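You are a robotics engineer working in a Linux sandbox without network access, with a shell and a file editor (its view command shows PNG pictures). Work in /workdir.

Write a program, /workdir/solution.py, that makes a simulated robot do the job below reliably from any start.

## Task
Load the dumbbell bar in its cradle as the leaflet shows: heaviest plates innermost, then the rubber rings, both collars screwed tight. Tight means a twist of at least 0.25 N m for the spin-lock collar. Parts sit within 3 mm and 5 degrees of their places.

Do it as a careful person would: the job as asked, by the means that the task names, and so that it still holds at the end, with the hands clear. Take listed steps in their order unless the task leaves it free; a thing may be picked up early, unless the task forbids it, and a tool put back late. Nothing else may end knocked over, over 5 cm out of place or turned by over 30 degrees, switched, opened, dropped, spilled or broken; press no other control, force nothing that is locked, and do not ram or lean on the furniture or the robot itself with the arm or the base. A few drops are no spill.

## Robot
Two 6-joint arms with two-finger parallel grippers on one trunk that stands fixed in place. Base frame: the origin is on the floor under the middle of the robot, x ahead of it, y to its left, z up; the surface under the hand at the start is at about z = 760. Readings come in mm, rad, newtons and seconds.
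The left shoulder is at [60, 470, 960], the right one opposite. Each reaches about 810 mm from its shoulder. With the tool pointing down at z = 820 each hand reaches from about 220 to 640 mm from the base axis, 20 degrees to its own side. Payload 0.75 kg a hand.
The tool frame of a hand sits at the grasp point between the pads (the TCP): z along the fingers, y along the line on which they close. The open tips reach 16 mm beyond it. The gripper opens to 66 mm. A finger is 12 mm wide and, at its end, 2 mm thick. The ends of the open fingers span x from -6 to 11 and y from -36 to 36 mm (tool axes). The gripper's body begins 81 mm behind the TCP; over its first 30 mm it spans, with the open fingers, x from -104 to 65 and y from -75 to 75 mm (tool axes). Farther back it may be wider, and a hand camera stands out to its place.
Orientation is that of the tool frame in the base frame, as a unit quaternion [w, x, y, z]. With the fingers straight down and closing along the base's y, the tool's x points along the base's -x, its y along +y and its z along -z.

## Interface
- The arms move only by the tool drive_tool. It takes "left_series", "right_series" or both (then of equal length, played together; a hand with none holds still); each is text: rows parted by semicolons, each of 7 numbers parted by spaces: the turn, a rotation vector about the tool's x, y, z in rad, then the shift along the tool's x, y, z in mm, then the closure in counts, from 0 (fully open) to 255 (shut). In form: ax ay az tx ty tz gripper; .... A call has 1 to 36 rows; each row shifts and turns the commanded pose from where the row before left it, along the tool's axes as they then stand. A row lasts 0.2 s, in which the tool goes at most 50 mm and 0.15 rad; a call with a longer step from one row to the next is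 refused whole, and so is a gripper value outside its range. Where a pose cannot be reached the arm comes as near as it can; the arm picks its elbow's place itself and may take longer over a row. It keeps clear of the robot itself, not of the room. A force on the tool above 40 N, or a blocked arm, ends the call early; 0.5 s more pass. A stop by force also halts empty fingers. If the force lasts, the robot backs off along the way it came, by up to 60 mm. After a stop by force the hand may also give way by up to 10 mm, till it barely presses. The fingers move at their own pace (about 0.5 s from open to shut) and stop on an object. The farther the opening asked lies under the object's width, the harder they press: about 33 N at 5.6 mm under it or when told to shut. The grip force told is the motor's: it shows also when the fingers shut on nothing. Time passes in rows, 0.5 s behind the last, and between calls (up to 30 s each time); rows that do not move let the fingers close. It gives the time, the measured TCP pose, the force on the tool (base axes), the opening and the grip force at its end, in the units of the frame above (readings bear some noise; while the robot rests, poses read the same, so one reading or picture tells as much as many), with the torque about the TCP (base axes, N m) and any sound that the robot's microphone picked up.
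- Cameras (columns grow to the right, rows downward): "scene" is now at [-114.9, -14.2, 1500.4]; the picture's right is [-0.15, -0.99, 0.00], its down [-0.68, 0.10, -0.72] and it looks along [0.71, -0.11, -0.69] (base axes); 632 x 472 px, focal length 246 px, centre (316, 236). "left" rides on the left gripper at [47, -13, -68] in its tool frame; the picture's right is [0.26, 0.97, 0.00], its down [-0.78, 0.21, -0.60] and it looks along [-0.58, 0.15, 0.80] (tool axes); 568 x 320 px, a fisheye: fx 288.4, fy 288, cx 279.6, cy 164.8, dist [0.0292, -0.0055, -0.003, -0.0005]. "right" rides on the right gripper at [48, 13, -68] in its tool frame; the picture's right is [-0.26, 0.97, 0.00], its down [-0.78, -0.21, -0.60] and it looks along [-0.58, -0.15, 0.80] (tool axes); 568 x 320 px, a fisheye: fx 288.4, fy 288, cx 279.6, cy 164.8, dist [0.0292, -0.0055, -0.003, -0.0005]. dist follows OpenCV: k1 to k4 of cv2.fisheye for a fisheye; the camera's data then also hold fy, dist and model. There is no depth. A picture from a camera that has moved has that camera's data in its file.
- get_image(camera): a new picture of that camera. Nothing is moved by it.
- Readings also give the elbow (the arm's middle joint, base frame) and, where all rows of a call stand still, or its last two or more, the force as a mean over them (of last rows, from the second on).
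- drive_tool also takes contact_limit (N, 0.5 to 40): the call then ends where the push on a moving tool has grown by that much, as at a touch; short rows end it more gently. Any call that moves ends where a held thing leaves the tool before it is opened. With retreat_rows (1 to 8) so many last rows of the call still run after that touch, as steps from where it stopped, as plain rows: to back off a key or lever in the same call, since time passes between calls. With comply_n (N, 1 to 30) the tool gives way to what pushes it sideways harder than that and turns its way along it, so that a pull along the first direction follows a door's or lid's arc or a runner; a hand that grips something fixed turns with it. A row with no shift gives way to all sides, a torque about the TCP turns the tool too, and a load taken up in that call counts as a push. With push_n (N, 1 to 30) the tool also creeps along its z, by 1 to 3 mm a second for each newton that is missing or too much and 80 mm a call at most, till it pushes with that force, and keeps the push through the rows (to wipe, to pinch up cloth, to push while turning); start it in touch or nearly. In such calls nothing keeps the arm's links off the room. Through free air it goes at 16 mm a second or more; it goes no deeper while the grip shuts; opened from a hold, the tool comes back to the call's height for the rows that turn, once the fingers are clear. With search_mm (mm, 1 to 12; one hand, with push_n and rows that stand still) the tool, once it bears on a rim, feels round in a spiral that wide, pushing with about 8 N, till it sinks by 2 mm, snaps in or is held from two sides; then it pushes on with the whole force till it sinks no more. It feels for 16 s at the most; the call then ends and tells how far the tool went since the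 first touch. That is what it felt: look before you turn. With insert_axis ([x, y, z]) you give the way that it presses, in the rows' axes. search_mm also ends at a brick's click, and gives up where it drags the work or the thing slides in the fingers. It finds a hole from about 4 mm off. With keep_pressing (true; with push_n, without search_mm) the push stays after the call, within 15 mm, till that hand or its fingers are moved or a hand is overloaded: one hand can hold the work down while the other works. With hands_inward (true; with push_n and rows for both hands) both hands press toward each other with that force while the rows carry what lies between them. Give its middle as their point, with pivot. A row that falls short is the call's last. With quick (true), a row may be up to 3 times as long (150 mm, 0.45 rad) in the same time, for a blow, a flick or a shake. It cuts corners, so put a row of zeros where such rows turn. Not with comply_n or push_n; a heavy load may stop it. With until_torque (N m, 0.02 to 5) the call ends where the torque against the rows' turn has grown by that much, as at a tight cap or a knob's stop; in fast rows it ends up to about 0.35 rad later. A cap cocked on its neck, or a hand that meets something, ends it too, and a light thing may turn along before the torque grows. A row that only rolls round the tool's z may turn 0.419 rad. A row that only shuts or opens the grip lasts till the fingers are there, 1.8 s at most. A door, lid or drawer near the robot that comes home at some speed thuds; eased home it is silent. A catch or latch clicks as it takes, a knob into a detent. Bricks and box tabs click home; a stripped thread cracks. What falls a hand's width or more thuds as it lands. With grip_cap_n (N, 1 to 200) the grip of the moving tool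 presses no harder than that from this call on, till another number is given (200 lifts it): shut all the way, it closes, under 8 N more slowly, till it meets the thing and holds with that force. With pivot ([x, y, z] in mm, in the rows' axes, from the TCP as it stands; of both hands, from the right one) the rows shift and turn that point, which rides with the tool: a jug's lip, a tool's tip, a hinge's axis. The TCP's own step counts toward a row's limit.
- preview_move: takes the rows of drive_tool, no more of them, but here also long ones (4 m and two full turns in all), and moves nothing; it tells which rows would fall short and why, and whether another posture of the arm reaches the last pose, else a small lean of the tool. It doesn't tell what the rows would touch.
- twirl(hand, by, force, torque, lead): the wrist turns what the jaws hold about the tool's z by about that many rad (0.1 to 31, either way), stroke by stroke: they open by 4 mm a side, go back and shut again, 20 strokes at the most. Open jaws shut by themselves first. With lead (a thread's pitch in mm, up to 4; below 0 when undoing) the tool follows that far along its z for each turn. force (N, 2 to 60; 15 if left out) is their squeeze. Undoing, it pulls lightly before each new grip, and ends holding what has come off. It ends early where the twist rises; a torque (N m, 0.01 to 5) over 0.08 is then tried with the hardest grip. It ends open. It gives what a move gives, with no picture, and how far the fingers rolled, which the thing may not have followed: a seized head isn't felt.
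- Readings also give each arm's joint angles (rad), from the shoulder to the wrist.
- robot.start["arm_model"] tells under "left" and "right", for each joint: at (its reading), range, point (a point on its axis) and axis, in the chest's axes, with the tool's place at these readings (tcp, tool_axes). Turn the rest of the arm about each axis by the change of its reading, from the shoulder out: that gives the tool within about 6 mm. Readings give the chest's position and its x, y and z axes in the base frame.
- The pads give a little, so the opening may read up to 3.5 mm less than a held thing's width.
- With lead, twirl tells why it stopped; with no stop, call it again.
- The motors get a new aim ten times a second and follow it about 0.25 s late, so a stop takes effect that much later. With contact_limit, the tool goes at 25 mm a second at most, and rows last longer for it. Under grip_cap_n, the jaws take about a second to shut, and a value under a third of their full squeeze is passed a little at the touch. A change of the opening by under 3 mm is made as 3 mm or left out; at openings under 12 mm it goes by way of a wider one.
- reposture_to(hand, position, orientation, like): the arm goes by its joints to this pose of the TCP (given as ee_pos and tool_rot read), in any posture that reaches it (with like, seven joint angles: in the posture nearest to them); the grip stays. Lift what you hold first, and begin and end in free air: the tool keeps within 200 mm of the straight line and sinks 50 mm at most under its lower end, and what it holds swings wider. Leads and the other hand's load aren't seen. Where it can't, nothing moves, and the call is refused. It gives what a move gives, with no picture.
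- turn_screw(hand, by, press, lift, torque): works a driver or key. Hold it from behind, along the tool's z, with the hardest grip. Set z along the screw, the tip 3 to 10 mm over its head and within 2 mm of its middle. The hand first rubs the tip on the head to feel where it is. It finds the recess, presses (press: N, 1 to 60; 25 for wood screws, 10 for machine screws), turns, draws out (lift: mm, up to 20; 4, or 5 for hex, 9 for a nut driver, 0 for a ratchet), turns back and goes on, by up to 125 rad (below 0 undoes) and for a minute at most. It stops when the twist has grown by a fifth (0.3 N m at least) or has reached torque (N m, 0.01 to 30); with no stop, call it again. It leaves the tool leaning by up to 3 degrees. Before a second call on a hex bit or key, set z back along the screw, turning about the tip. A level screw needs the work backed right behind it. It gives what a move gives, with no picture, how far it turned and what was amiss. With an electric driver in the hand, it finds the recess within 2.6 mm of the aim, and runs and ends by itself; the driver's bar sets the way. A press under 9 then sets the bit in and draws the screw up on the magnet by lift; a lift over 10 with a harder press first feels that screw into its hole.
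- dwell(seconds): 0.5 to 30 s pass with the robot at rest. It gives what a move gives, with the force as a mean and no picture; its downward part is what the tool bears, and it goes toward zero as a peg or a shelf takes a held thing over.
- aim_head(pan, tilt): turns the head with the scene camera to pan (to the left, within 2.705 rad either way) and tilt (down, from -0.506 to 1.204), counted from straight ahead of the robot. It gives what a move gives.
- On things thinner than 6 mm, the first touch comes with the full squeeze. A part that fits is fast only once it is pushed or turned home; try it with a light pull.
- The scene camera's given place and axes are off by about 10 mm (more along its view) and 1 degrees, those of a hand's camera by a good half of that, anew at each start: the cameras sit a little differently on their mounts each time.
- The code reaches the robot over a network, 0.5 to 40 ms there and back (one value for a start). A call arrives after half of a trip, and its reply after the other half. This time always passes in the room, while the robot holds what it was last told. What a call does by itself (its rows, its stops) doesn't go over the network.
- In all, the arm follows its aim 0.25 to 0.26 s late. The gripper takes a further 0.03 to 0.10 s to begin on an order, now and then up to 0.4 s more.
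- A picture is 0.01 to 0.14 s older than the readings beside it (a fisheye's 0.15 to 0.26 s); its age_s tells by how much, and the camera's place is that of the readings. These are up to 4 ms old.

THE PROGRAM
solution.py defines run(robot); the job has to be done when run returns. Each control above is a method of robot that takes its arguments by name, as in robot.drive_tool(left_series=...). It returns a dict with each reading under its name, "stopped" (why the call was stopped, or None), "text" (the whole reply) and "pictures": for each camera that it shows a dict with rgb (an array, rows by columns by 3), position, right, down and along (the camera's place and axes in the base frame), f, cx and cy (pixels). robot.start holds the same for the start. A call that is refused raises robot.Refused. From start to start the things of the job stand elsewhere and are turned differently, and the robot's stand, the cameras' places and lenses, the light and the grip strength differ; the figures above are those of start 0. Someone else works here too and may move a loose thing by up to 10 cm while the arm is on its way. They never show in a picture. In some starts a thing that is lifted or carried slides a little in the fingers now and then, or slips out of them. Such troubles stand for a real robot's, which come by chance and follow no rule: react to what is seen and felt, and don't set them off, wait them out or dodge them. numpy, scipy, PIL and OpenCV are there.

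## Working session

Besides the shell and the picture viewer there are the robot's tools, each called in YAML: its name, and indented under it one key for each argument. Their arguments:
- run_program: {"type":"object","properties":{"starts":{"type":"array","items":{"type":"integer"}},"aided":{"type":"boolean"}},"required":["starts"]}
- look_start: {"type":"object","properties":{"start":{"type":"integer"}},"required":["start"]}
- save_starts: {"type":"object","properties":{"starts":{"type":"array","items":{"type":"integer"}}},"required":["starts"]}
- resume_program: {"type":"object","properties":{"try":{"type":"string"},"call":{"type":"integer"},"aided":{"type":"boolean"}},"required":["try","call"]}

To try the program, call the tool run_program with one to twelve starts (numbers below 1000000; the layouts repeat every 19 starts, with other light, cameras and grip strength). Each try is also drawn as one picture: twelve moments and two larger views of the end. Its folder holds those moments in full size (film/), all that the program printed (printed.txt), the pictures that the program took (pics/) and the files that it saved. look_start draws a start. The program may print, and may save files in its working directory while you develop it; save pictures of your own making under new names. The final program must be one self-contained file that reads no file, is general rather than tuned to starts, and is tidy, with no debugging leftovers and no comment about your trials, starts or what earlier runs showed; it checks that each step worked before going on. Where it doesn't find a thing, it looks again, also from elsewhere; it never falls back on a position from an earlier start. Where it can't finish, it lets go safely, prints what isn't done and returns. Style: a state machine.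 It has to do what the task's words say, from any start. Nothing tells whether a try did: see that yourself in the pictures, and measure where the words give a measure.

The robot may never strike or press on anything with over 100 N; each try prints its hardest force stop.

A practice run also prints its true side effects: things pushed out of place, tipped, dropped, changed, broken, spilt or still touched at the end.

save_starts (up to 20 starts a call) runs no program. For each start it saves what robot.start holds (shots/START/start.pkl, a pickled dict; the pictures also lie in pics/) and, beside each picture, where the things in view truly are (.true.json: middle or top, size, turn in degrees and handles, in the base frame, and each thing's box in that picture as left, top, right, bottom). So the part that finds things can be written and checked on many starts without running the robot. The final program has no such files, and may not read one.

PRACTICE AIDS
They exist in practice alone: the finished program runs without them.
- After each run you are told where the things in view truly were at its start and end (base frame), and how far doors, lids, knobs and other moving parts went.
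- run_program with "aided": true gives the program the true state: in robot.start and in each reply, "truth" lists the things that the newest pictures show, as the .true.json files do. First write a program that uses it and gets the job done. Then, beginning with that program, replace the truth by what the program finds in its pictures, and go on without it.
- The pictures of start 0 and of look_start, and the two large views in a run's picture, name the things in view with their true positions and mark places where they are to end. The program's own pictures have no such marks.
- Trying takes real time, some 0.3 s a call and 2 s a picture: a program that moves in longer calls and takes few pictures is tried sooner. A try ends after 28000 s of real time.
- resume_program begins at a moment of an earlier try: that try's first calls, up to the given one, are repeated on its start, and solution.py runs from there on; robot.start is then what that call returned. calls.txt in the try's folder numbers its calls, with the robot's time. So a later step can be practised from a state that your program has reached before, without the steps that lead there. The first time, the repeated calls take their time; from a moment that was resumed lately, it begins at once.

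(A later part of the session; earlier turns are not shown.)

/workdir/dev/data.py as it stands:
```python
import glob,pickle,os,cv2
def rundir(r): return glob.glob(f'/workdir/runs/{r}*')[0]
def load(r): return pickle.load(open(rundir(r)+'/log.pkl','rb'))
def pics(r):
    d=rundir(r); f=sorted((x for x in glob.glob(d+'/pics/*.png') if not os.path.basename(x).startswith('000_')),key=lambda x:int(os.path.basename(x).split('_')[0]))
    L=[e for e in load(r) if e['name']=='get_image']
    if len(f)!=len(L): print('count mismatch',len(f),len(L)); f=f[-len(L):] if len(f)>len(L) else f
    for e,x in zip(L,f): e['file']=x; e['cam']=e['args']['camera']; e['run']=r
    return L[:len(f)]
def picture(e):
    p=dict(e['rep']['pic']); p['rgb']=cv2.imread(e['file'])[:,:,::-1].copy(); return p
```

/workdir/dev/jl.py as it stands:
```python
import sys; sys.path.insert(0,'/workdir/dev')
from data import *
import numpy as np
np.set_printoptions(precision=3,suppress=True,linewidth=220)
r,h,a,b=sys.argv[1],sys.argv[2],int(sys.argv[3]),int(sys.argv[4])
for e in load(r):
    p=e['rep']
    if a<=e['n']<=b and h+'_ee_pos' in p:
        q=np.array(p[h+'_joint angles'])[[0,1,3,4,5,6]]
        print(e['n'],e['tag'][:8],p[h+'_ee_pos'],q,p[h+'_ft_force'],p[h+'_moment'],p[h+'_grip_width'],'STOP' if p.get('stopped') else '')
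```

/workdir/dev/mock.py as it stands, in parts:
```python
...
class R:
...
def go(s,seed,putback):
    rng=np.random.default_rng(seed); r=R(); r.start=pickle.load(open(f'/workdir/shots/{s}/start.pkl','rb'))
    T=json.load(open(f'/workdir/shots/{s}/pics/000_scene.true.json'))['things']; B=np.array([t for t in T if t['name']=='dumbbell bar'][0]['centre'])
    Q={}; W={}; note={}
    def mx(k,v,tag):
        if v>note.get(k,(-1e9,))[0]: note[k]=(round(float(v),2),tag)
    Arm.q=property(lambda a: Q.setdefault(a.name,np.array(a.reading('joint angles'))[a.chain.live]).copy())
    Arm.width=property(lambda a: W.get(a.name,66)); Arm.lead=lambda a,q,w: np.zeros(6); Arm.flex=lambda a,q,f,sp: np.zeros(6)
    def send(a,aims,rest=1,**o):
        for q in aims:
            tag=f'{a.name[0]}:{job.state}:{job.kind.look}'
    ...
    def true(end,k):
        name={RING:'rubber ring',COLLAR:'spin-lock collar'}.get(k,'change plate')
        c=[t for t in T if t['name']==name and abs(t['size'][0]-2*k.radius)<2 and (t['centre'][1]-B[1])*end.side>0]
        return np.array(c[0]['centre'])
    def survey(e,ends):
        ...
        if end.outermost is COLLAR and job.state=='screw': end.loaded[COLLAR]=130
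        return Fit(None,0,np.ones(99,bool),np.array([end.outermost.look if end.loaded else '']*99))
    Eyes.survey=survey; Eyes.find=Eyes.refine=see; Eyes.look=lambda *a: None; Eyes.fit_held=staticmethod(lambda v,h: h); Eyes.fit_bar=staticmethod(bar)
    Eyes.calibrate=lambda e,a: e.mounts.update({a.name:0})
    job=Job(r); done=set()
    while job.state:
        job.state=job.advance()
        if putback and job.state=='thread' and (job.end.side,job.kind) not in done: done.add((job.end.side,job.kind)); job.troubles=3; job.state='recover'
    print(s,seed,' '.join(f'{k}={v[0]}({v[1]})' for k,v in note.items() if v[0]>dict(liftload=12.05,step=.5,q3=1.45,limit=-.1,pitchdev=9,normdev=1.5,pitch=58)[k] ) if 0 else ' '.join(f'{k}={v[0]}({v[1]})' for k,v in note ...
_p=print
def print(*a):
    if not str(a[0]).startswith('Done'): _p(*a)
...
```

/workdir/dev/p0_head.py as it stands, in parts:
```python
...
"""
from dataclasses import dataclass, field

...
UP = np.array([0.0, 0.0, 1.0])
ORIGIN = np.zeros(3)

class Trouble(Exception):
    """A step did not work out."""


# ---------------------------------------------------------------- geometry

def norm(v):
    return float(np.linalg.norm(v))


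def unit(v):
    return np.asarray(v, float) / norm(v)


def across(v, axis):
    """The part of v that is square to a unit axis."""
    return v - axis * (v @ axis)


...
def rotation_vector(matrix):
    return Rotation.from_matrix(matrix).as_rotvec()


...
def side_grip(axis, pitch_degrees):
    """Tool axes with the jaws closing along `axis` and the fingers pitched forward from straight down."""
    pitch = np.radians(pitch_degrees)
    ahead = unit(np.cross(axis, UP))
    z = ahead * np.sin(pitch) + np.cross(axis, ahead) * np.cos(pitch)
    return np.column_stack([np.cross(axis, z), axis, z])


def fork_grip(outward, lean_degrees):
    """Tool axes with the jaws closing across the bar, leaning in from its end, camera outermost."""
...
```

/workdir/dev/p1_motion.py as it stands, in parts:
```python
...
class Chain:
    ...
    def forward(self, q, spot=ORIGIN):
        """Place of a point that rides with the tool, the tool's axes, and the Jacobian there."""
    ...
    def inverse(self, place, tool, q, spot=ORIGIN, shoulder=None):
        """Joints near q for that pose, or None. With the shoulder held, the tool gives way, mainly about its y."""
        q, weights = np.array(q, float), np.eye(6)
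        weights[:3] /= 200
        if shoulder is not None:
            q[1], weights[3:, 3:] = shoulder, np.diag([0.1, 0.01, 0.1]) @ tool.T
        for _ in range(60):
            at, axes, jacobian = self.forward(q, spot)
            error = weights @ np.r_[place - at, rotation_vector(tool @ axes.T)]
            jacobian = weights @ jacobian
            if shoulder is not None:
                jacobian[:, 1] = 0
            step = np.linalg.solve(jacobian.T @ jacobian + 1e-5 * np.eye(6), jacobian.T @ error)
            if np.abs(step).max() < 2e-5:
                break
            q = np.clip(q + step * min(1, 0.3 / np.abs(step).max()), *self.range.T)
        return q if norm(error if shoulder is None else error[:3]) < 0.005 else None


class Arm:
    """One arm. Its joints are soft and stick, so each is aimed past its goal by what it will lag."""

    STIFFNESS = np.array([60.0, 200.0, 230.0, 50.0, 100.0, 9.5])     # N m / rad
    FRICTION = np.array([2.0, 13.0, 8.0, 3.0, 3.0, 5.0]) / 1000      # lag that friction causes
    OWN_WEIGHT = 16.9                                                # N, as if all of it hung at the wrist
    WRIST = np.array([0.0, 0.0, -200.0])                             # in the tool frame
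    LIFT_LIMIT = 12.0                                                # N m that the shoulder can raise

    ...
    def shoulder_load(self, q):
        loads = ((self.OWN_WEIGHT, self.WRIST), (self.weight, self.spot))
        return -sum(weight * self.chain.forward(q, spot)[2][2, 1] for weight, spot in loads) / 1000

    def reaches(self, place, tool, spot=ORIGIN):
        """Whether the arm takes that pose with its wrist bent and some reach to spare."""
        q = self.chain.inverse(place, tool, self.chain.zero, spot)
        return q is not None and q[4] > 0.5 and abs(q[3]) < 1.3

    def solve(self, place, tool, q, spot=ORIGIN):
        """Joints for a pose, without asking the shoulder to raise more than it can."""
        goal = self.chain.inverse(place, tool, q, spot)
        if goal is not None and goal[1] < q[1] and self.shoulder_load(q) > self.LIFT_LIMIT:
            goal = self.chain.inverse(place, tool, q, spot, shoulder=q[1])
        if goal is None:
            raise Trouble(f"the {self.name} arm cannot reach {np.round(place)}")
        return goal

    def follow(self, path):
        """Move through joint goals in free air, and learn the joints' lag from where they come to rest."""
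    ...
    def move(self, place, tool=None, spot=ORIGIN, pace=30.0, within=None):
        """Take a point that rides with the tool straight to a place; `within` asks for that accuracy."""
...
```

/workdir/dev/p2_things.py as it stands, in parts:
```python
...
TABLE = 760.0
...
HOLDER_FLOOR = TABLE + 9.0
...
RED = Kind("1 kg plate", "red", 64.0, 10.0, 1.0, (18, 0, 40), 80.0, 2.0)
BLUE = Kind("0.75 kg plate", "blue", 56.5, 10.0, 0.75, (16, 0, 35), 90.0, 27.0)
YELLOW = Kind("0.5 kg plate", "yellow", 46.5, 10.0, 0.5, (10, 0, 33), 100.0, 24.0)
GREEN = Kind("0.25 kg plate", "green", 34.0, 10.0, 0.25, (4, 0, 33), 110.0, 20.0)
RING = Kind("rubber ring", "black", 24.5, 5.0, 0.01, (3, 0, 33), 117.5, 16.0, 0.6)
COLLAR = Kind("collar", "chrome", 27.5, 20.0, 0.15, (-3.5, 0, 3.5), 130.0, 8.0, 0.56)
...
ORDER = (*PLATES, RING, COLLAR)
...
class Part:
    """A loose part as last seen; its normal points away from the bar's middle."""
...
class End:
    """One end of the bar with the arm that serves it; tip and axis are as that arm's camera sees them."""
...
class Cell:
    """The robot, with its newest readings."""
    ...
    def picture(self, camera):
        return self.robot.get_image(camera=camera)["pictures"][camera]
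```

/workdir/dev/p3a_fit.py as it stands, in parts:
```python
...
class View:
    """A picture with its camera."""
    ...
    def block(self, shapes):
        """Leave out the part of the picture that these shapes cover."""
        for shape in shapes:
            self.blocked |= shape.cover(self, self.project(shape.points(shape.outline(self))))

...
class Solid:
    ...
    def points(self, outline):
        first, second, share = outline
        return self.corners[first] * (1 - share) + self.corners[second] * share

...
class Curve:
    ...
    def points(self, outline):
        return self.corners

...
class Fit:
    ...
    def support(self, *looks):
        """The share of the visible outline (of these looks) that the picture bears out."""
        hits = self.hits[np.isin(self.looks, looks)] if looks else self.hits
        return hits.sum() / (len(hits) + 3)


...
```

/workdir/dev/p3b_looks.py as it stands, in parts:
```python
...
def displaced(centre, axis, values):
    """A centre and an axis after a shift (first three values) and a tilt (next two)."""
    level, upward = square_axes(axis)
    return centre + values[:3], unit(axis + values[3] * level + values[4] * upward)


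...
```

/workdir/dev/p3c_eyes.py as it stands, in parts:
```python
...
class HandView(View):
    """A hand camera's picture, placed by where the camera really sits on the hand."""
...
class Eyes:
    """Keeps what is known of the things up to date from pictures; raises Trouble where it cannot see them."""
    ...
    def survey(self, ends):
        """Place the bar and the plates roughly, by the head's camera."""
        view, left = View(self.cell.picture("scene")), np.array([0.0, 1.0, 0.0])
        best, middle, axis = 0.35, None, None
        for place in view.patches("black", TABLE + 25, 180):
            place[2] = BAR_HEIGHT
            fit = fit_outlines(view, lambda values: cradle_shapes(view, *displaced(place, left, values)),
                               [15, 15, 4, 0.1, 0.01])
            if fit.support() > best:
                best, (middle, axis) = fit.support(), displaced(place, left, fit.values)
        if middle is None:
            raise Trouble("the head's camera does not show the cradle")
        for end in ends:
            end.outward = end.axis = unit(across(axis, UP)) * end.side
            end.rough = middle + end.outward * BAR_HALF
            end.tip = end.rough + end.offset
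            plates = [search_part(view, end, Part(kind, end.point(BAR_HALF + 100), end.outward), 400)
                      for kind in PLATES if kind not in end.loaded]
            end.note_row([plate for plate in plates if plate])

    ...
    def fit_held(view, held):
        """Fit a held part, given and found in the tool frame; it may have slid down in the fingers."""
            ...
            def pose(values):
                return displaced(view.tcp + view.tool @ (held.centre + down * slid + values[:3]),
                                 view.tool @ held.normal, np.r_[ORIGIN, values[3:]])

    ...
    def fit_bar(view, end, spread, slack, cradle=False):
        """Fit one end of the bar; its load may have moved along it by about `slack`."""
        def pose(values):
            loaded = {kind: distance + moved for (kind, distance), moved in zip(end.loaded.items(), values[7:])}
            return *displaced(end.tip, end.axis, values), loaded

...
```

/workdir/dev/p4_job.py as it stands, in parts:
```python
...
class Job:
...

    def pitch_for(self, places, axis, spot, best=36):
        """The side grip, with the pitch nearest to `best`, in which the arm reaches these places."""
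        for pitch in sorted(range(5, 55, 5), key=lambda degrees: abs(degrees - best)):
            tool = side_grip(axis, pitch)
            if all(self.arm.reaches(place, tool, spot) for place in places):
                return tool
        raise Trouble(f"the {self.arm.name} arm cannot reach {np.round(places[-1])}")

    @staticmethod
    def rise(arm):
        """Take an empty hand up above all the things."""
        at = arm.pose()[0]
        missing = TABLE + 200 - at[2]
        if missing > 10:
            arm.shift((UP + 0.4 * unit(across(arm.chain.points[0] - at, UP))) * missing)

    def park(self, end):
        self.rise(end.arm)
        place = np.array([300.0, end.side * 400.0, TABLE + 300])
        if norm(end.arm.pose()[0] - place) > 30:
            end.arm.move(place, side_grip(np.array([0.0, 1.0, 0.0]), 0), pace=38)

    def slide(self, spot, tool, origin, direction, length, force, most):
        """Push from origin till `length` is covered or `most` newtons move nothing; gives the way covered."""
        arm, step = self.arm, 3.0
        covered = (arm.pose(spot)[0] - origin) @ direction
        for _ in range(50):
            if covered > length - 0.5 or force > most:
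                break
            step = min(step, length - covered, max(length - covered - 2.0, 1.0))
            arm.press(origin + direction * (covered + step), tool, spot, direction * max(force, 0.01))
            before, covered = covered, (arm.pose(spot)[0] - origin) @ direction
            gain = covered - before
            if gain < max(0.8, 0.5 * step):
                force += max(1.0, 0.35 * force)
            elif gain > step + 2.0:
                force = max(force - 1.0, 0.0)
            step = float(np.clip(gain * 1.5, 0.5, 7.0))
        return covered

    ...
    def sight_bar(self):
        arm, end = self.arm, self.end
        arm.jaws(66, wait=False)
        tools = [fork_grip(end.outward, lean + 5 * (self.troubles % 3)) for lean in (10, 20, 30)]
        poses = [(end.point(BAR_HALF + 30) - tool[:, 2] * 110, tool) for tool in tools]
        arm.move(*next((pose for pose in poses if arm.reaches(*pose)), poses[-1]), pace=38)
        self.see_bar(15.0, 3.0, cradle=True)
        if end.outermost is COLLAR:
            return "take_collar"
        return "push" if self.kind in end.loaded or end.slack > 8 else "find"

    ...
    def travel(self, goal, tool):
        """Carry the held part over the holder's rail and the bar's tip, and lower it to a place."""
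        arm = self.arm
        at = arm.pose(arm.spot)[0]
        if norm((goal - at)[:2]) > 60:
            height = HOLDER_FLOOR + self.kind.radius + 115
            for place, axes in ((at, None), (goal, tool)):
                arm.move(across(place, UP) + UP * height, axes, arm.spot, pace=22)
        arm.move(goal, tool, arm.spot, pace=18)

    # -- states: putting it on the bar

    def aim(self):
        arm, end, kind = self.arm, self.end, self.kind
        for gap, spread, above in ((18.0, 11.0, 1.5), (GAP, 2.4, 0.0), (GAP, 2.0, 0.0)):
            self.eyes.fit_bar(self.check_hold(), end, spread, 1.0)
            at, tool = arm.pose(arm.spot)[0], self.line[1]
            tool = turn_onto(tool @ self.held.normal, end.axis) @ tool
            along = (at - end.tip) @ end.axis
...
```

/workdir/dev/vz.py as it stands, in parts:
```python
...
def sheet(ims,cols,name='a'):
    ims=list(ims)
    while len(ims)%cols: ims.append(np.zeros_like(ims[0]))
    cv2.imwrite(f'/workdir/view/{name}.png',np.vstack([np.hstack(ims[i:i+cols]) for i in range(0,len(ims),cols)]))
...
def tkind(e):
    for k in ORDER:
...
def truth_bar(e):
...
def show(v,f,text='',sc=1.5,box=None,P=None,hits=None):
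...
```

```bash
cd /workdir; python3 - <<'E'
s=open('dev/mock.py').read()
a=s.index("    T=json.load"); b=s.index("    Q={}")
s=s[:a]+'''    T=[t for f in glob.glob(f'/workdir/shots/{s}/pics/*.true.json') for t in json.load(open(f))['things']]
    B=np.array({11:(475,170,850.),13:(475,-80,850.),14:(475,-80,850.),17:(525,-30,850.)}.get(s,(475,70,850.) if s in(1,5,6,7,8,12,18) else (525,20,850.)))
'''+s[b:]
s=s.replace("        return np.array(c[0]['centre'])","""        if c: return np.array(c[0]['centre'])
        i=([BLUE,GREEN,RING,RED,COLLAR,YELLOW] if end.side>0 else [BLUE,RING,GREEN,RED,COLLAR,YELLOW]).index(k)
        return np.array([B[0]-170,B[1]+end.side*(85+46*i),769+k.radius])""").replace("'q3':1.45","'q3':2.1")
open('dev/mock.py','w').write(s)
E
export OMP_NUM_THREADS=1 OPENBLAS_NUM_THREADS=1; (python3 dev/mock.py 0 4 11 13 14 17 2>&1 | cut -c1-250 | tail -50) & python3 dev/mock.py 0 1 2 3 4 5 6 7 8 9 10 12 15 16 18 2>&1 | cut -c1-250 > /tmp/m2; wait; cat /tmp/m2
```

```text
11 1100 pitchdev=11.0(r:thread:blue)
11 1101 pitchdev=9.55(r:thread:blue)
Trouble in carry: the right arm cannot reach [295.  82. 940.]
Trouble in carry: the right arm cannot reach [295.  82. 940.]
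Trouble in carry: the right arm cannot reach [295.  82. 940.]
Trouble in carry: the right arm cannot reach [294.  81. 940.]
Trouble in carry: the right arm cannot reach [294.  81. 940.]
Trouble in carry: the right arm cannot reach [294.  81. 940.]
Trouble in carry: the right arm cannot reach [295.  83. 940.]
Stopped, as the right arm cannot reach [295.  83. 940.]. Not done: right 0.75 kg plate, left 0.5 kg plate, right 0.5 kg plate, left 0.25 kg plate, right 0.25 kg plate, left rubber ring, right rubber ring, left collar, right collar
11 1102 
Trouble in carry: the right arm cannot reach [318.  89. 940.]
Trouble in carry: the right arm cannot reach [318.  89. 940.]
Trouble in carry: the right arm cannot reach [318.  89. 940.]
Trouble in carry: the right arm cannot reach [317.  85. 940.]
Trouble in carry: the right arm cannot reach [317.  85. 940.]
Trouble in carry: the right arm cannot reach [317.  85. 940.]
Trouble in carry: the right arm cannot reach [316.  87. 940.]
Stopped, as the right arm cannot reach [316.  87. 940.]. Not done: right 0.75 kg plate, left 0.5 kg plate, right 0.5 kg plate, left 0.25 kg plate, right 0.25 kg plate, left rubber ring, right rubber ring, left collar, right collar
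11 1103 
13 1300 
13 1301 
13 1302 
13 1303 
14 1400 pitch=59.62(l:carry:blue)
14 1401 
14 1402 
14 1403 
17 1700 
17 1701 
17 1702 
17 1703 
2 200 
3 300 
4 400 
5 500 
6 600 
7 700 
8 800 
9 900 
10 1000 
12 1200 
15 1500 
16 1600 
18 1800 
```

```bash
cd /workdir; python3 - <<'E'
def sub(f,a,b,n=1):
    s=open(f).read(); assert s.count(a)>=1,(f,a[:50]); open(f,'w').write(s.replace(a,b,n))
sub('dev/p0_head.py','''    """A step did not work out."""
''','''    """A step did not work out."""


class OutOfReach(Trouble):
    """A move was not begun, as the arm cannot make it."""
''')
f='dev/p1_motion.py'
sub(f,'''        return q if norm(error if shoulder is None else error[:3]) < 0.005 else None''','''        return q if norm(error[:3]) < 0.005 and norm(error[3:]) < 0.006 else None''')
sub(f,'''raise Trouble(f"the {self.name} arm cannot reach''','''raise OutOfReach(f"the {self.name} arm cannot reach''')
f='dev/p4_job.py'
sub(f,'''            height = HOLDER_FLOOR + self.kind.radius + 115
            for place, axes in ((at, None), (goal, tool)):
                arm.move(across(place, UP) + UP * height, axes, arm.spot, pace=22)
        arm.move(goal, tool, arm.spot, pace=18)
''','''            height = HOLDER_FLOOR + self.kind.radius + 98
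            self.pass_by(across(at, UP) + UP * height, None)
            self.pass_by(across(goal, UP) + UP * height, tool)
        arm.move(goal, tool, arm.spot, pace=18)

    def pass_by(self, place, tool):
        """Carry the held part to a place, or a little farther out where the elbow has to do all the lifting."""
        arm = self.arm
        away = unit(across(place - arm.chain.points[0], UP))
        for farther in (0, 12, 24):
            with suppress(OutOfReach):
                return arm.move(place + away * farther, tool, arm.spot, pace=22)
        return arm.move(place + away * 36, tool, arm.spot, pace=22)
''')
sub('dev/p0_head.py','from dataclasses','from contextlib import suppress\nfrom dataclasses')
E
export OMP_NUM_THREADS=1 OPENBLAS_NUM_THREADS=1; (python3 dev/mock.py 0 10 11 2>&1 | uniq | cut -c1-150 | tail -40) & python3 dev/mock.py 1 2 11 0 14 2>&1 | grep -v "^Trouble in thread" | uniq| cut -c1-150 > /tmp/m2; wait; cat /tmp/m2
```

```text
11 1100 
11 1101 
11 1102 
Trouble in carry: the right arm cannot reach [336.  81. 923.]
Trouble in carry: the right arm cannot reach [336.  81. 924.]
Trouble in put_back: the right arm cannot reach [320.  89. 909.]
Trouble in carry: the right arm cannot reach [340.  81. 923.]
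Trouble in put_back: the right arm cannot reach [320.  89. 920.]
Stopped, as the right arm cannot reach [320.  89. 920.]. Not done: right 0.75 kg plate, left 0.5 kg plate, right 0.5 kg plate, left 0.25 kg plate, rig
11 1103 limit=-0.0(r:carry:blue)
Trouble in sight_bar: the right arm cannot reach [456. -23. 965.]
Trouble in find: the right arm cannot reach [434. -36. 962.]
Trouble in recover: the right arm cannot reach [446. -47. 968.]
Trouble in give_up: the right arm cannot reach [446. -47. 968.]
Stopped, as the right arm cannot reach [446. -47. 968.]. Not done: right 0.5 kg plate, left 0.25 kg plate, right 0.25 kg plate, left rubber ring, righ
11 1104 step=0.54(r:sight_bar:yellow)
11 1105 
11 1106 
11 1107 
11 1108 
11 1109 
Trouble in put_back: the right arm cannot reach [315. -24. 931.]
Trouble in put_back: the right arm cannot reach [467.  -7. 873.]
Trouble in put_back: the right arm cannot reach [370. -81. 914.]
11 1100 -q4=-0.24(l:put_back:yellow)
Trouble in put_back: the right arm cannot reach [334. -28. 931.]
Trouble in put_back: the right arm cannot reach [489.  -4. 889.]
Trouble in put_back: the right arm cannot reach [390. -83. 914.]
11 1101 
Trouble in put_back: the left arm cannot reach [389. 208. 931.]
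Trouble in put_back: the right arm cannot reach [ 403. -172.  931.]
0 0 
Trouble in put_back: the left arm cannot reach [406. 213. 931.]
Trouble in put_back: the right arm cannot reach [ 406. -188.  931.]
0 1 
Trouble in put_back: the left arm cannot reach [337. 102. 931.]
14 1400 pitch=59.31(l:carry:blue)
Trouble in put_back: the left arm cannot reach [332. 118. 931.]
14 1401 -q4=-0.23(r:put_back:yellow)
```

```bash
cd /workdir; cat > dev/x15.py <<'E'
import sys,pickle; sys.path.insert(0,'/workdir/dev')
DEBUG=None
for f in ('p0_head','p1_motion','p2_things'): exec(open(f'/workdir/dev/{f}.py').read())
np.set_printoptions(precision=2,suppress=True,linewidth=220)
class R: start=pickle.load(open('/workdir/shots/11/start.pkl','rb'))
a=Arm(Cell(R),'right'); a.weight=7.36; a.spot=np.array([16,0,35.]); ch=a.chain
print(ch.range.T)
for pitch in (20,35,50):
  for P in ([305,85,825.],[320,95,825.]):
    P=np.array(P); tool=side_grip(np.array([0,1.,0]),pitch); q0=ch.inverse(P,tool,ch.zero,a.spot)
    if q0 is None: print(pitch,'none'); continue
    print(pitch,P,q0,round(a.shoulder_load(q0),1)); away=unit(across(P-ch.points[0],UP))
    for drift in (0,20,40):
        q=q0; out=''
        for h in (25,50,75,98):
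            q=ch.inverse(P+UP*h+away*drift*h/98,tool,q,a.spot,shoulder=q0[1]) if q is not None else None
            out+=' none' if q is None else f' {np.degrees(rotation_vector(tool.T@ch.forward(q)[1])).round()} q2={q[2]:.2f} q4={q[4]:.2f}'
        print('   ',drift,out)
for pitch in (20,35,50):
    q=ch.inverse(np.array([475,-23,858.]),side_grip(np.array([0,1.,0]),pitch),ch.zero,a.spot); print('goal',pitch,q,None if q is None else a.shoulder_load(q))
    q=ch.inverse(np.array([475,53,850.]),side_grip(np.array([0,1.,0]),pitch),ch.zero,a.spot); print('in',pitch,q)
for lean in (10,15,20,25,30,40):
    t=fork_grip(np.array([0,-1.,0]),lean); print(lean,ch.inverse(np.array([475,22-30,850])-t[:,2]*110,t,ch.zero))
E
python3 dev/x15.py; python3 dev/jl.py 018_start11 right 200 235 | cut -c1-200 | tail -22
```

```text
[[-3.05 -1.82  0.03 -3.05 -1.83 -3.05]
 [ 3.05  1.22  3.11  3.05  2.2   3.05]]
20 [305.  85. 825.] [ 1.26  1.    0.65 -0.34  1.4   1.3 ] 14.3
    0  [ 0.  1. -0.] q2=0.56 q4=1.48 [-0. -0.  0.] q2=0.48 q4=1.55 [-0. -3.  0.] q2=0.41 q4=1.61 [-0. -6. -0.] q2=0.35 q4=1.66
    20  [-0. -3.  0.] q2=0.58 q4=1.45 [-0. -8. -0.] q2=0.52 q4=1.49 [ -1. -14.  -0.] q2=0.47 q4=1.52 [ -1. -20.  -0.] q2=0.44 q4=1.54
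    40  [-0. -7. -0.] q2=0.60 q4=1.42 [ -1. -16.  -0.] q2=0.57 q4=1.43 [ -2. -26.  -1.] q2=0.57 q4=1.42 none
20 [320.  95. 825.] [ 1.24  1.16  0.33 -0.33  1.54  1.23] 14.7
    0  [-0. -2.  0.] q2=0.26 q4=1.60 [-0. -5. -0.] q2=0.19 q4=1.65 [-0. -9. -0.] q2=0.12 q4=1.69 [ -0. -14.  -0.] q2=0.07 q4=1.72
    20  [-0. -5. -0.] q2=0.27 q4=1.57 [ -0. -12.  -0.] q2=0.22 q4=1.59 [ -1. -19.  -0.] q2=0.19 q4=1.60 [ -1. -26.  -0.] q2=0.18 q4=1.59
    40  [-0. -9. -0.] q2=0.29 q4=1.54 [ -1. -19.  -0.] q2=0.28 q4=1.53 [ -1. -30.  -1.] q2=0.29 q4=1.50 none
35 [305.  85. 825.] [ 1.35  0.93  0.86 -0.63  1.26  1.52] 14.0
    0  [ 0.  5. -0.] q2=0.74 q4=1.36 [ 0.  7. -0.] q2=0.65 q4=1.45 [ 0.  6. -0.] q2=0.57 q4=1.52 [ 0.  5. -0.] q2=0.51 q4=1.57
    20  [-0. -1.  0.] q2=0.78 q4=1.33 [-0. -3.  0.] q2=0.72 q4=1.38 [-1. -8. -0.] q2=0.67 q4=1.41 [ -1. -13.  -0.] q2=0.64 q4=1.44
    40  [-1. -5. -0.] q2=0.82 q4=1.30 none none none
35 [320.  95. 825.] [ 1.33  1.    0.72 -0.61  1.31  1.46] 14.3
    0  [ 0.  3. -0.] q2=0.61 q4=1.40 [ 0.  3. -0.] q2=0.53 q4=1.47 [ 0.  1. -0.] q2=0.46 q4=1.53 [-0. -1.  0.] q2=0.40 q4=1.57
    20  [-0. -3.  0.] q2=0.65 q4=1.36 [-0. -7. -0.] q2=0.60 q4=1.40 [ -1. -12.  -0.] q2=0.56 q4=1.43 [ -1. -17.  -0.] q2=0.54 q4=1.44
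    40  [-1. -7. -0.] q2=0.69 q4=1.33 none none none
50 [305.  85. 825.] [ 1.44  0.94  0.97 -0.93  1.25  1.76] 13.8
    0  [ 0. -9.  0.] q2=0.98 q4=1.32 [  1. -16.   0.] q2=0.99 q4=1.38 [  1. -23.   0.] q2=0.99 q4=1.44 [  1. -29.   0.] q2=0.99 q4=1.49
    20  [ 0. -4. -0.] q2=0.92 q4=1.31 [ 0. -5.  0.] q2=0.85 q4=1.36 [ 0.  2. -0.] q2=0.70 q4=1.42 [-0. -2.  0.] q2=0.66 q4=1.44
    40  [-0.  2.  0.] q2=0.86 q4=1.30 none none none
50 [320.  95. 825.] [ 1.41  1.    0.86 -0.91  1.27  1.69] 14.1
    0  [ 0. -9.  0.] q2=0.87 q4=1.33 [  1. -17.   0.] q2=0.88 q4=1.38 [  1. -24.   0.] q2=0.89 q4=1.44 [  1. -30.   0.] q2=0.89 q4=1.48
    20  [ 0. -1. -0.] q2=0.79 q4=1.32 [ 0.  0. -0.] q2=0.69 q4=1.37 [-0. -3.  0.] q2=0.63 q4=1.40 [-1. -7. -0.] q2=0.60 q4=1.42
    40  [-1.  1.  0.] q2=0.76 q4=1.30 none none none
goal 20 [ 0.91  0.87  0.77 -0.28  1.29  0.96] 14.062392870494048
in 20 None
goal 35 [ 0.99  0.74  1.11 -0.6   1.02  1.24] 13.460038097987297
in 35 None
goal 50 [ 1.07  0.7   1.31 -1.01  0.91  1.63] 12.96876906875908
in 50 [ 1.13  0.99  0.78 -0.89  1.11  1.44]
10 None
15 [ 0.74  0.86  0.58  0.19  1.52 -0.82]
20 [ 0.71  0.74  0.83  0.27  1.35 -0.89]
25 [ 0.67  0.67  1.    0.36  1.22 -0.98]
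30 [ 0.64  0.61  1.14  0.46  1.11 -1.08]
40 [ 0.56  0.55  1.35  0.72  0.96 -1.35]
220 ex 0.75  [300.5, 90.4, 948.0] [ 1.351  0.951  0.534 -0.599  1.532  1.36 ] [-2.2, -11.6, -11.2] [0.17, -0.04, 0.09] 9.9 
221 ex 0.75  [300.5, 90.2, 947.3] [ 1.351  0.951  0.538 -0.599  1.532  1.36 ] [2.6, 12.0, -6.0] [-0.01, 0.04, -0.03] 9.9 
222 ex 0.75  [299.8, 86.9, 936.9] [ 1.351  0.949  0.572 -0.599  1.524  1.365] [4.0, 18.6, -8.7] [0.12, -0.1, 0.06] 9.9 
223 ex 0.75  [299.4, 85.0, 934.4] [ 1.351  0.948  0.583 -0.599  1.525  1.365] [5.0, 17.5, -9.5] [0.19, -0.06, 0.11] 9.9 
224 ex 0.75  [298.5, 81.6, 928.4] [ 1.351  0.948  0.604 -0.599  1.527  1.365] [4.2, 17.2, -12.7] [0.17, -0.05, 0.1] 9.9 
225 ex 0.75  [297.4, 81.2, 925.6] [ 1.351  0.949  0.607 -0.593  1.529  1.365] [-0.8, -4.6, -5.5] [0.14, -0.14, 0.12] 9.9 STOP
```

```bash
cd /workdir; python3 - <<'E'
def sub(f,a,b,n=1):
    s=open(f).read(); assert s.count(a)>=1,(f,a[:50]); open(f,'w').write(s.replace(a,b,n))
def cut(f,a,b,new):
    s=open(f).read(); i=s.index(a); j=s.index(b,i); open(f,'w').write(s[:i]+new+s[j:])
sub('dev/p0_head.py','from contextlib import suppress\n','')
f='dev/p1_motion.py'
cut(f,'        q, weights = np.array(q, float)','class Arm','''        q, weights, damping, allowed = np.array(q, float), np.eye(6), 1e-5, 0.005
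        weights[:3] /= 200
        if shoulder is not None:
            q[1], weights[3:, 3:], damping, allowed = shoulder, np.diag([0.1, 0.015, 0.1]) @ tool.T, 1e-3, 0.05
        for _ in range(80):
            at, axes, jacobian = self.forward(q, spot)
            error = weights @ np.r_[place - at, rotation_vector(tool @ axes.T)]
            jacobian = weights @ jacobian
            if shoulder is not None:
                jacobian[:, 1] = 0
            step = np.linalg.solve(jacobian.T @ jacobian + (damping + 0.1 * error @ error) * np.eye(6), jacobian.T @ error)
            if np.abs(step).max() < 2e-5:
                break
            q = np.clip(q + step * min(1, 0.3 / np.abs(step).max()), *self.range.T)
        return q if norm(error) < allowed else None


''')
cut(f,'    def reaches','    def solve','''    def strain(self, place, tool, spot=ORIGIN):
        """By how much a pose straightens the elbow or the wrist, or rolls the forearm, beyond what is easy."""
        q = self.chain.inverse(place, tool, self.chain.zero, spot)
        return np.inf if q is None else max(0.7 - q[2], 0.5 - q[4], abs(q[3]) - 1.3, 0.0)

''')
f='dev/p4_job.py'
cut(f,'    def pitch_for','    @staticmethod','''    def pitch_for(self, places, axis, spot, best=36):
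        """The side grip, with the pitch nearest to `best`, in which the arm reaches these places with ease."""
        tools = [side_grip(axis, pitch) for pitch in sorted(range(5, 55, 5), key=lambda degrees: abs(degrees - best))]
        return min(tools, key=lambda tool: max(self.arm.strain(place, tool, spot) for place in places))

''')
cut(f,'    def park','    def slide','''    def park(self, end):
        arm, place, tool = end.arm, np.array([300.0, end.side * 400.0, TABLE + 300]), side_grip(LEFT, 0)
        try:
            self.rise(arm)
            arm.move(place, tool, pace=38)
        except OutOfReach:
            arm.follow([arm.solve(place, tool, arm.chain.zero)])

''')
sub(f,'arm.move(*next((pose for pose in poses if arm.reaches(*pose)), poses[-1]), pace=38)','arm.move(*min(poses, key=lambda pose: arm.strain(*pose)), pace=38)')
cut(f,'            self.pass_by(across(at','    # -- states: putting it','''            for place, axes in ((at, None), (goal, tool)):
                arm.move(across(place, UP) + UP * height, axes, arm.spot, pace=22)
        arm.move(goal, tool, arm.spot, pace=18)

''')
sub('dev/p0_head.py','ORIGIN = np','LEFT = np.array([0.0, 1.0, 0.0])\nORIGIN = np')
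f='dev/p3c_eyes.py'
sub(f,'view, left = View(self.cell.picture("scene")), np.array([0.0, 1.0, 0.0])','view = View(self.cell.picture("scene"))')
sub(f,'displaced(place, left,','displaced(place, LEFT,',2)
E
export OMP_NUM_THREADS=1 OPENBLAS_NUM_THREADS=1; (python3 dev/mock.py 0 10 11 2>&1 | uniq | cut -c1-150 | tail -40) & python3 dev/mock.py 1 2 11 0 14 2>&1 | grep -v "^Trouble in thread" | uniq| cut -c1-150 > /tmp/m2; wait; cat /tmp/m2
```

```text
11 1100 
11 1101 pitchdev=14.93(r:thread:blue)
11 1102 pitchdev=15.91(r:thread:blue)
Trouble in carry: the right arm cannot reach [336.  78. 923.]
Trouble in put_back: the right arm cannot reach [320.  89. 916.]
Trouble in carry: the right arm cannot reach [337.  78. 923.]
Trouble in put_back: the right arm cannot reach [320.  89. 920.]
Stopped, as the right arm cannot reach [320.  89. 920.]. Not done: right 0.75 kg plate, left 0.5 kg plate, right 0.5 kg plate, left 0.25 kg plate, rig
11 1103 limit=-0.02(r:carry:blue)
11 1104 pitchdev=13.1(r:thread:blue)
11 1105 pitchdev=13.99(r:thread:blue)
11 1106 -q4=-0.28(r:push:green) pitchdev=14.01(r:thread:blue)
11 1107 pitchdev=14.08(r:thread:blue)
11 1108 pitchdev=16.38(r:thread:blue)
11 1109 pitchdev=9.48(r:thread:blue)
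Trouble in put_back: the right arm cannot reach [314.  70. 923.]
11 1100 step=0.95(r:put_back:yellow) -q4=-0.24(l:put_back:yellow) pitchdev=13.55(r:thread:blue)
Trouble in put_back: the right arm cannot reach [477. -17. 924.]
11 1101 step=0.89(r:put_back:yellow) pitchdev=10.77(r:thread:blue)
0 0 step=0.76(l:put_back:red)
0 1 step=0.71(r:put_back:red)
14 1400 pitch=63.29(l:carry:blue)
14 1401 -q4=-0.22(r:put_back:yellow)
```

```bash
cd /workdir; cat > /tmp/dbg.py <<'E'
import sys
sys.argv=['x','0','0']
exec(open('/workdir/dev/mock.py').read())
np.set_printoptions(precision=2)
_m=Arm.move
def m(a,place,tool=None,spot=ORIGIN,**k):
    try: _m(a,place,tool,spot,**k)
    finally:
        if a.name=='right' and (7<a.weight<8): _p(place.round(),a.q,a.pose(spot)[0].round(),np.degrees(np.arccos(-a.pose()[1][2,2])).round(), None if tool is None else np.degrees(np.arccos(-tool[2,2])).round())
Arm.move=m
go(11,1103,0); go(11,1102,0)
E
python3 /tmp/dbg.py | cut -c1-150 | awk 'NR<6 || NR>22'
```

```text
[313.  89. 896.] [ 1.32  0.98  0.64 -0.56  1.42  1.37] [313.  89. 896.] 32.0 None
[318.  89. 924.] [ 1.32  1.12  0.14 -0.56  1.72  1.18] [318.  88. 923.] 32.0 None
[480.  -7. 924.] [ 1.32  1.12  0.14 -0.56  1.72  1.18] [318.  88. 923.] 32.0 50.0
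Trouble in carry: the right arm cannot reach [336.  78. 923.]
[318.  88. 924.] [ 1.32  1.12  0.14 -0.56  1.72  1.18] [318.  88. 923.] 32.0 None
[297.  82. 924.] [ 1.34  0.98  0.4  -0.53  1.66  1.28] [297.  82. 923.] 31.0 None
[482. -26. 924.] [ 0.89  0.98  0.34 -0.27  1.61  0.85] [482. -26. 924.] 19.0 45.0
[482. -26. 856.] [ 0.87  0.98  0.56 -0.22  1.43  0.88] [482. -26. 856.] 16.0 45.0
[468.  -4. 850.] [ 0.96  0.98  0.61 -0.34  1.38  0.99] [468.  -4. 850.] 22.0 45.0
[466.   9. 848.] [ 1.    0.98  0.63 -0.42  1.33  1.06] [466.   9. 848.] 26.0 45.0
[468.   9. 847.] [ 1.    0.98  0.64 -0.43  1.32  1.07] [468.   9. 847.] 27.0 45.0
11 1102 pitchdev=15.91(r:thread:blue)
```

```bash
cd /workdir; python3 - <<'E'
def sub(f,a,b,n=1):
    s=open(f).read(); assert s.count(a)>=1,(f,a[:50]); open(f,'w').write(s.replace(a,b,n))
f='dev/p1_motion.py'
sub(f,'''        """Joints for a pose, without asking the shoulder to raise more than it can."""''','''        """Joints for a pose. A shoulder that bears more than it can raise is only let down, with the elbow bent."""''')
sub(f,'''        if goal is not None and goal[1] < q[1] and self.shoulder_load(q) > self.LIFT_LIMIT:''','''        if self.shoulder_load(q) > self.LIFT_LIMIT and (goal is None or goal[1] < q[1] or goal[2] < 0.6):''')
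E
export OMP_NUM_THREADS=1 OPENBLAS_NUM_THREADS=1; (python3 dev/mock.py 0 16 11 2>&1 | uniq | cut -c1-150 | tail -40) & python3 dev/mock.py 0 3 0 1 14 17 13 2>&1 | grep -v "^Trouble in thread" | uniq| cut -c1-150 > /tmp/m2; wait; cat /tmp/m2 | tr '\n' ';'
cat > dev/replay.py <<'E'
import vz,sys,copy,time
from vz import *
LOOK={k.look:k for k in ORDER}
def heavy(x):
    if isinstance(x,tuple) and x and isinstance(x[0],str):
        if x[0]=='Part': return Part(LOOK[x[1]],x[2].copy(),x[3].copy())
        if x[0]=='End':
            e=End(None,x[1]['side'])
            for k,v in x[1].items(): setattr(e,k,{LOOK[a]:heavy(b) for a,b in v.items()} if isinstance(v,dict) else copy.deepcopy(v))
            return e
    return x
_c={}
def data(r):
    if r not in _c:
        d=rundir(r); _c[r]=({e['n']:e for e in pics(r)},pickle.load(open(d+'/mounts.pkl','rb')),pickle.load(open(d+'/vis.pkl','rb')) if os.path.exists(d+'/vis.pkl') else None)
    return _c[r]
def view_of(r,n):
    P,M,_=data(r); e=P[n]; v=HandView(picture(e),*M[e['cam']],e['rep']['read'][e['cam']+'_grip_width']); v.block(v.fingers); return v,e
LAST=[]
_fo=fit_outlines
def fo(v,b,s):
    f=_fo(v,b,s); LAST.append((f,np.vstack(DEBUG) if DEBUG else np.zeros((0,2)))); return f
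vz.fit_outlines=fo
def redo(r,n):
    """repeat the vision calls made on picture n; gives view, list of (name,result)"""
    v,e=view_of(r,n); out=[]; LAST.clear()
    class E(Eyes):
        def look(s,arm): return v
    for rec in data(r)[2]:
        if rec['n']!=n: continue
        a=[heavy(x) for x in rec['args']]
        try:
            if rec['name'] in('find','refine'):
                a[1].arm=type('A',(),dict(name=e['cam'])); res=getattr(E(None),rec['name'])(*a[1:],**rec['kw'])
            elif rec['name']=='fit_held': res=Eyes.fit_held(v,*a[1:])
            else: a[1].arm=type('A',(),dict(name=e['cam'])); Eyes.fit_bar(v,*a[1:],**rec['kw']); res=a[1]
        except Trouble as t: res=str(t)
        out.append((rec,res))
    return v,e,out
def sup(f): return f'{f.support():.2f}/{len(f.hits)} ' + ' '.join(f'{l[:3]}{f.support(l):.2f}' for l in sorted(set(f.looks)))
if __name__=='__main__':
    ims=[]
    for a in sys.argv[1:]:
        r,ns=a.split(':')
        for n in map(int,ns.split(',')):
            v,e,out=redo(r,n); print(r,n,e['tag'],[sup(f) for f,_ in LAST],[x if isinstance(x,str) else getattr(x,'centre',getattr(x,'tip',None)) for _,x in out])
            F=LAST if out[-1][0]['name']!='fit_bar' or len(out)==1 else [max(LAST[:-1],key=lambda x:x[0].support()),LAST[-1]]
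            if out[-1][0]['name']!='fit_bar' and F: F=[max(F,key=lambda x:x[0].support())]
            ims.append(show(v,None,f'{r} {n} {e["tag"]}',1.4,None,np.vstack([np.zeros((0,2))]+[p for _,p in F]),np.concatenate([np.zeros(0,bool)]+[f.hits for f,_ in F])))
    sheet(ims,2)
E
cat > dev/x16.py <<'E'
from replay import *
import re
# held fits and wide bar fits on run 017 pictures
rng=np.random.default_rng(0)
for r in sys.argv[1:]:
    txt=open(rundir(r)+'/out.txt').read(); P=data(r)[0]; t0=time.time(); n_=0; bad=0
    for m in re.finditer(r'held #(\d+) w=\S+ \[([^]]*)\]',txt):
        n=int(m[1]); c=np.array(m[2].split(),float); v,e=view_of(r,n); k=tkind(e); side=1 if e['cam']=='left' else -1
        nrm=np.array([0,side,0.]) if k is not COLLAR else fork_grip(np.array([0,side,0.]),30).T@np.array([0,side,0.])
        LAST.clear(); n_+=1
        try: h=Eyes.fit_held(v,Part(k,np.array(k.spot,float),nrm)); d=h.centre-c
        except Trouble: d=np.full(3,99)
        if norm(d)>1.2: bad+=1; print(r,n,k.look,c,d,[f'{f.support():.2f}' for f,_ in LAST])
    print(r,'held',n_,'bad',bad,'s/fit',(time.time()-t0)/n_)
E
cd dev; (python3 x16.py 017_start0 017_start11 > /tmp/a) & python3 x16.py 017_start2 017_start13; wait; cat /tmp/a
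```

```text
11 1100 
11 1101 pitchdev=13.3(r:thread:blue)
11 1102 pitchdev=13.36(r:thread:blue)
11 1103 pitchdev=14.24(r:thread:blue)
11 1104 pitchdev=11.78(r:thread:blue)
11 1105 pitchdev=11.78(r:thread:blue)
11 1106 step=0.56(r:push:red) -q4=-0.26(r:push:red) pitchdev=13.65(r:thread:blue) normdev=1.57(r:thread:red)
11 1107 -q4=-0.29(r:push:red) pitchdev=12.43(r:thread:blue)
11 1108 step=0.53(r:push:red) -q4=-0.27(r:push:red) pitchdev=14.48(r:thread:blue)
11 1109 
11 1110 pitchdev=10.34(r:thread:blue)
11 1111 pitchdev=12.36(r:thread:blue)
11 1112 pitchdev=10.47(r:thread:blue)
11 1113 pitchdev=11.43(r:thread:blue)
11 1114 pitchdev=10.82(r:thread:blue)
11 1115 pitchdev=10.92(r:thread:blue)
0 0 ;0 1 ;0 2 ;1 100 ;1 101 ;1 102 ;14 1400 pitch=61.99(l:carry:blue);14 1401 ;14 1402 ;17 1700 ;17 1701 ;17 1702 ;13 1300 ;13 1301 ;13 1302 ;017_start2 held 51 bad 0 s/fit 0.1761131987852209
017_start13 held 44 bad 0 s/fit 0.23952992395921188
017_start0 588 black [ 8.9  0.3 24.6] [-0.4 -0.5  3.2] ['0.65', '0.63', '0.55', '0.61', '0.57']
017_start0 684 black [ 7.4 -0.2 29.2] [-0.3  0.   1.7] ['0.63', '0.65', '0.65', '0.47', '0.40']
017_start0 held 55 bad 2 s/fit 0.3227563294497403
017_start11 held 14 bad 0 s/fit 0.2970379080091204
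```

```bash
cd /workdir/dev; cat > x17.py <<'E'
from replay import *
import re
rng=np.random.default_rng(0)
for r in sys.argv[1:]:
    txt=open(rundir(r)+'/out.txt').read(); P=data(r)[0]; t0=time.time(); n_=0; bad=0; last=None
    held={int(m[1]):np.array(m[2].split(),float) for m in re.finditer(r'held #(\d+) w=\S+ \[([^]]*)\]',txt)}
    for m in re.finditer(r'bar #(\d+) (NONE )?moved \[[^]]*\] err \[([^]]*)\] ax \[([^]]*)\] slack \[([^]]*)\]',txt):
        n=int(m[1]); e=P[n]; st=e['tag'].split()[0]
        if e['tag']+e['cam']==last or st=='screw' or (m[2] and st!='take_collar'): continue
        last=e['tag']+e['cam']; v,e=view_of(r,n); k=tkind(e); side=1 if e['cam']=='left' else -1
        tb=truth_bar(e)
        if tb is None: continue
        A=lambda s:np.array(s.split(),float)
        end=End(type('A',(),dict(name=e['cam'])),side); tip=tb[0]+A(m[3]); end.axis=unit(A(m[4])); end.outward=tb[1]; L={kk:kk.home+s for kk,s in zip(ORDER,A(m[5]))}
        if st=='aim':
            nrm=np.array([0,side,0.]) if k is not COLLAR else fork_grip(np.array([0,side,0.]),30).T@np.array([0,side,0.])
            Eyes.fit_held(v,Part(k,held[n],nrm))
        sp={'sight_bar':15,'aim':11,'push':9,'take_collar':12}[st]
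        d=unit(rng.normal(size=3))*sp*1.9*(not m[2]); end.tip=tip+d; end.loaded=dict(L); end.axis=unit(end.axis+rng.normal(size=3)*.03); n_+=1
        try: f=Eyes.fit_bar(v,end,sp,3.0 if st!='aim' else 1.0,st=='sight_bar'); err=end.tip-tip
        except Trouble: err=np.full(3,99); f=LAST[-1][0]
        if norm(err)>(6 if st=='sight_bar' else 3): bad+=1; print(r,n,e['tag'],'d',d,'err',err,sup(f))
    print(r,'n',n_,'bad',bad,'s/fit',(time.time()-t0)/n_)
E
export OMP_NUM_THREADS=1 OPENBLAS_NUM_THREADS=1; (python3 x17.py 017_start0 017_start11 > /tmp/a) & python3 x17.py 017_start2 017_start13; wait; cat /tmp/a
```

```text
017_start2 n 42 bad 0 s/fit 2.805420097850618
017_start13 412 aim 0.25 kg plate d [  2.6 -13.4 -15.8] err [ 2.6  5.2 -2.2] 0.77/214 blu0.25 met0.85 rib0.65 thr0.67 yel0.88
017_start13 550 aim rubber ring d [-10.4  15.3  -9.7] err [ 3.4  5.2 -2.8] 0.82/238 blu0.67 gre0.88 met0.86 rib0.70 thr0.62 yel0.89
017_start13 672 take_collar collar d [0. 0. 0.] err [25.3 12.3  3.5] 0.82/542 bla0.80 blu0.90 chr0.83 gre0.95 met0.51 red0.95 yel0.96
017_start13 687 take_collar collar d [-0.  0.  0.] err [23.4 14.   4. ] 0.85/547 bla0.75 blu0.92 chr0.83 gre0.94 met0.59 red0.95 yel0.96
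017_start13 701 take_collar collar d [ 0.  0. -0.] err [22.3 14.2  2.7] 0.82/545 bla0.69 blu0.90 chr0.81 gre0.95 met0.52 red0.94 yel0.96
017_start13 715 take_collar collar d [-0. -0.  0.] err [24.5 15.5  6. ] 0.83/543 bla0.76 blu0.89 chr0.82 gre0.94 met0.55 red0.95 yel0.96
017_start13 730 take_collar collar d [-0.  0.  0.] err [22.7 14.4  2.8] 0.82/543 bla0.76 blu0.90 chr0.81 gre0.94 met0.52 red0.95 yel0.96
017_start13 744 take_collar collar d [-0.  0. -0.] err [23.  14.3  3.7] 0.83/544 bla0.71 blu0.90 chr0.84 gre0.95 met0.53 red0.95 yel0.96
017_start13 758 take_collar collar d [-0. -0.  0.] err [24.6 14.6  6.1] 0.82/558 bla0.67 blu0.91 chr0.82 gre0.94 met0.52 red0.95 yel0.96
017_start13 n 46 bad 9 s/fit 3.063028765761334
017_start0 762 sight_bar collar d [-13.4  16.6 -18.8] err [-1.6  6.5  6.7] 0.87/500 bla0.67 blu0.90 gre0.93 met0.95 red0.82 rib0.44 thr0.76 yel0.94
017_start0 n 41 bad 1 s/fit 2.690166926965481
017_start11 90 aim 1 kg plate d [18.9  7.1 -5.4] err [10.9 14.6 -5.8] 0.63/160 met0.57 rib0.56 thr0.79
017_start11 150 aim 0.75 kg plate d [ -8.8  10.1 -16.1] err [-6.   0.5  5.8] 0.72/206 met0.69 red0.92 rib0.60 thr0.69
017_start11 208 sight_bar 0.75 kg plate d [23.3 12.3 10.8] err [1.5 6.5 0.4] 0.76/375 bla0.74 met0.70 red0.82 rib0.55 thr0.92
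017_start11 n 10 bad 3 s/fit 2.0586403369903565
```

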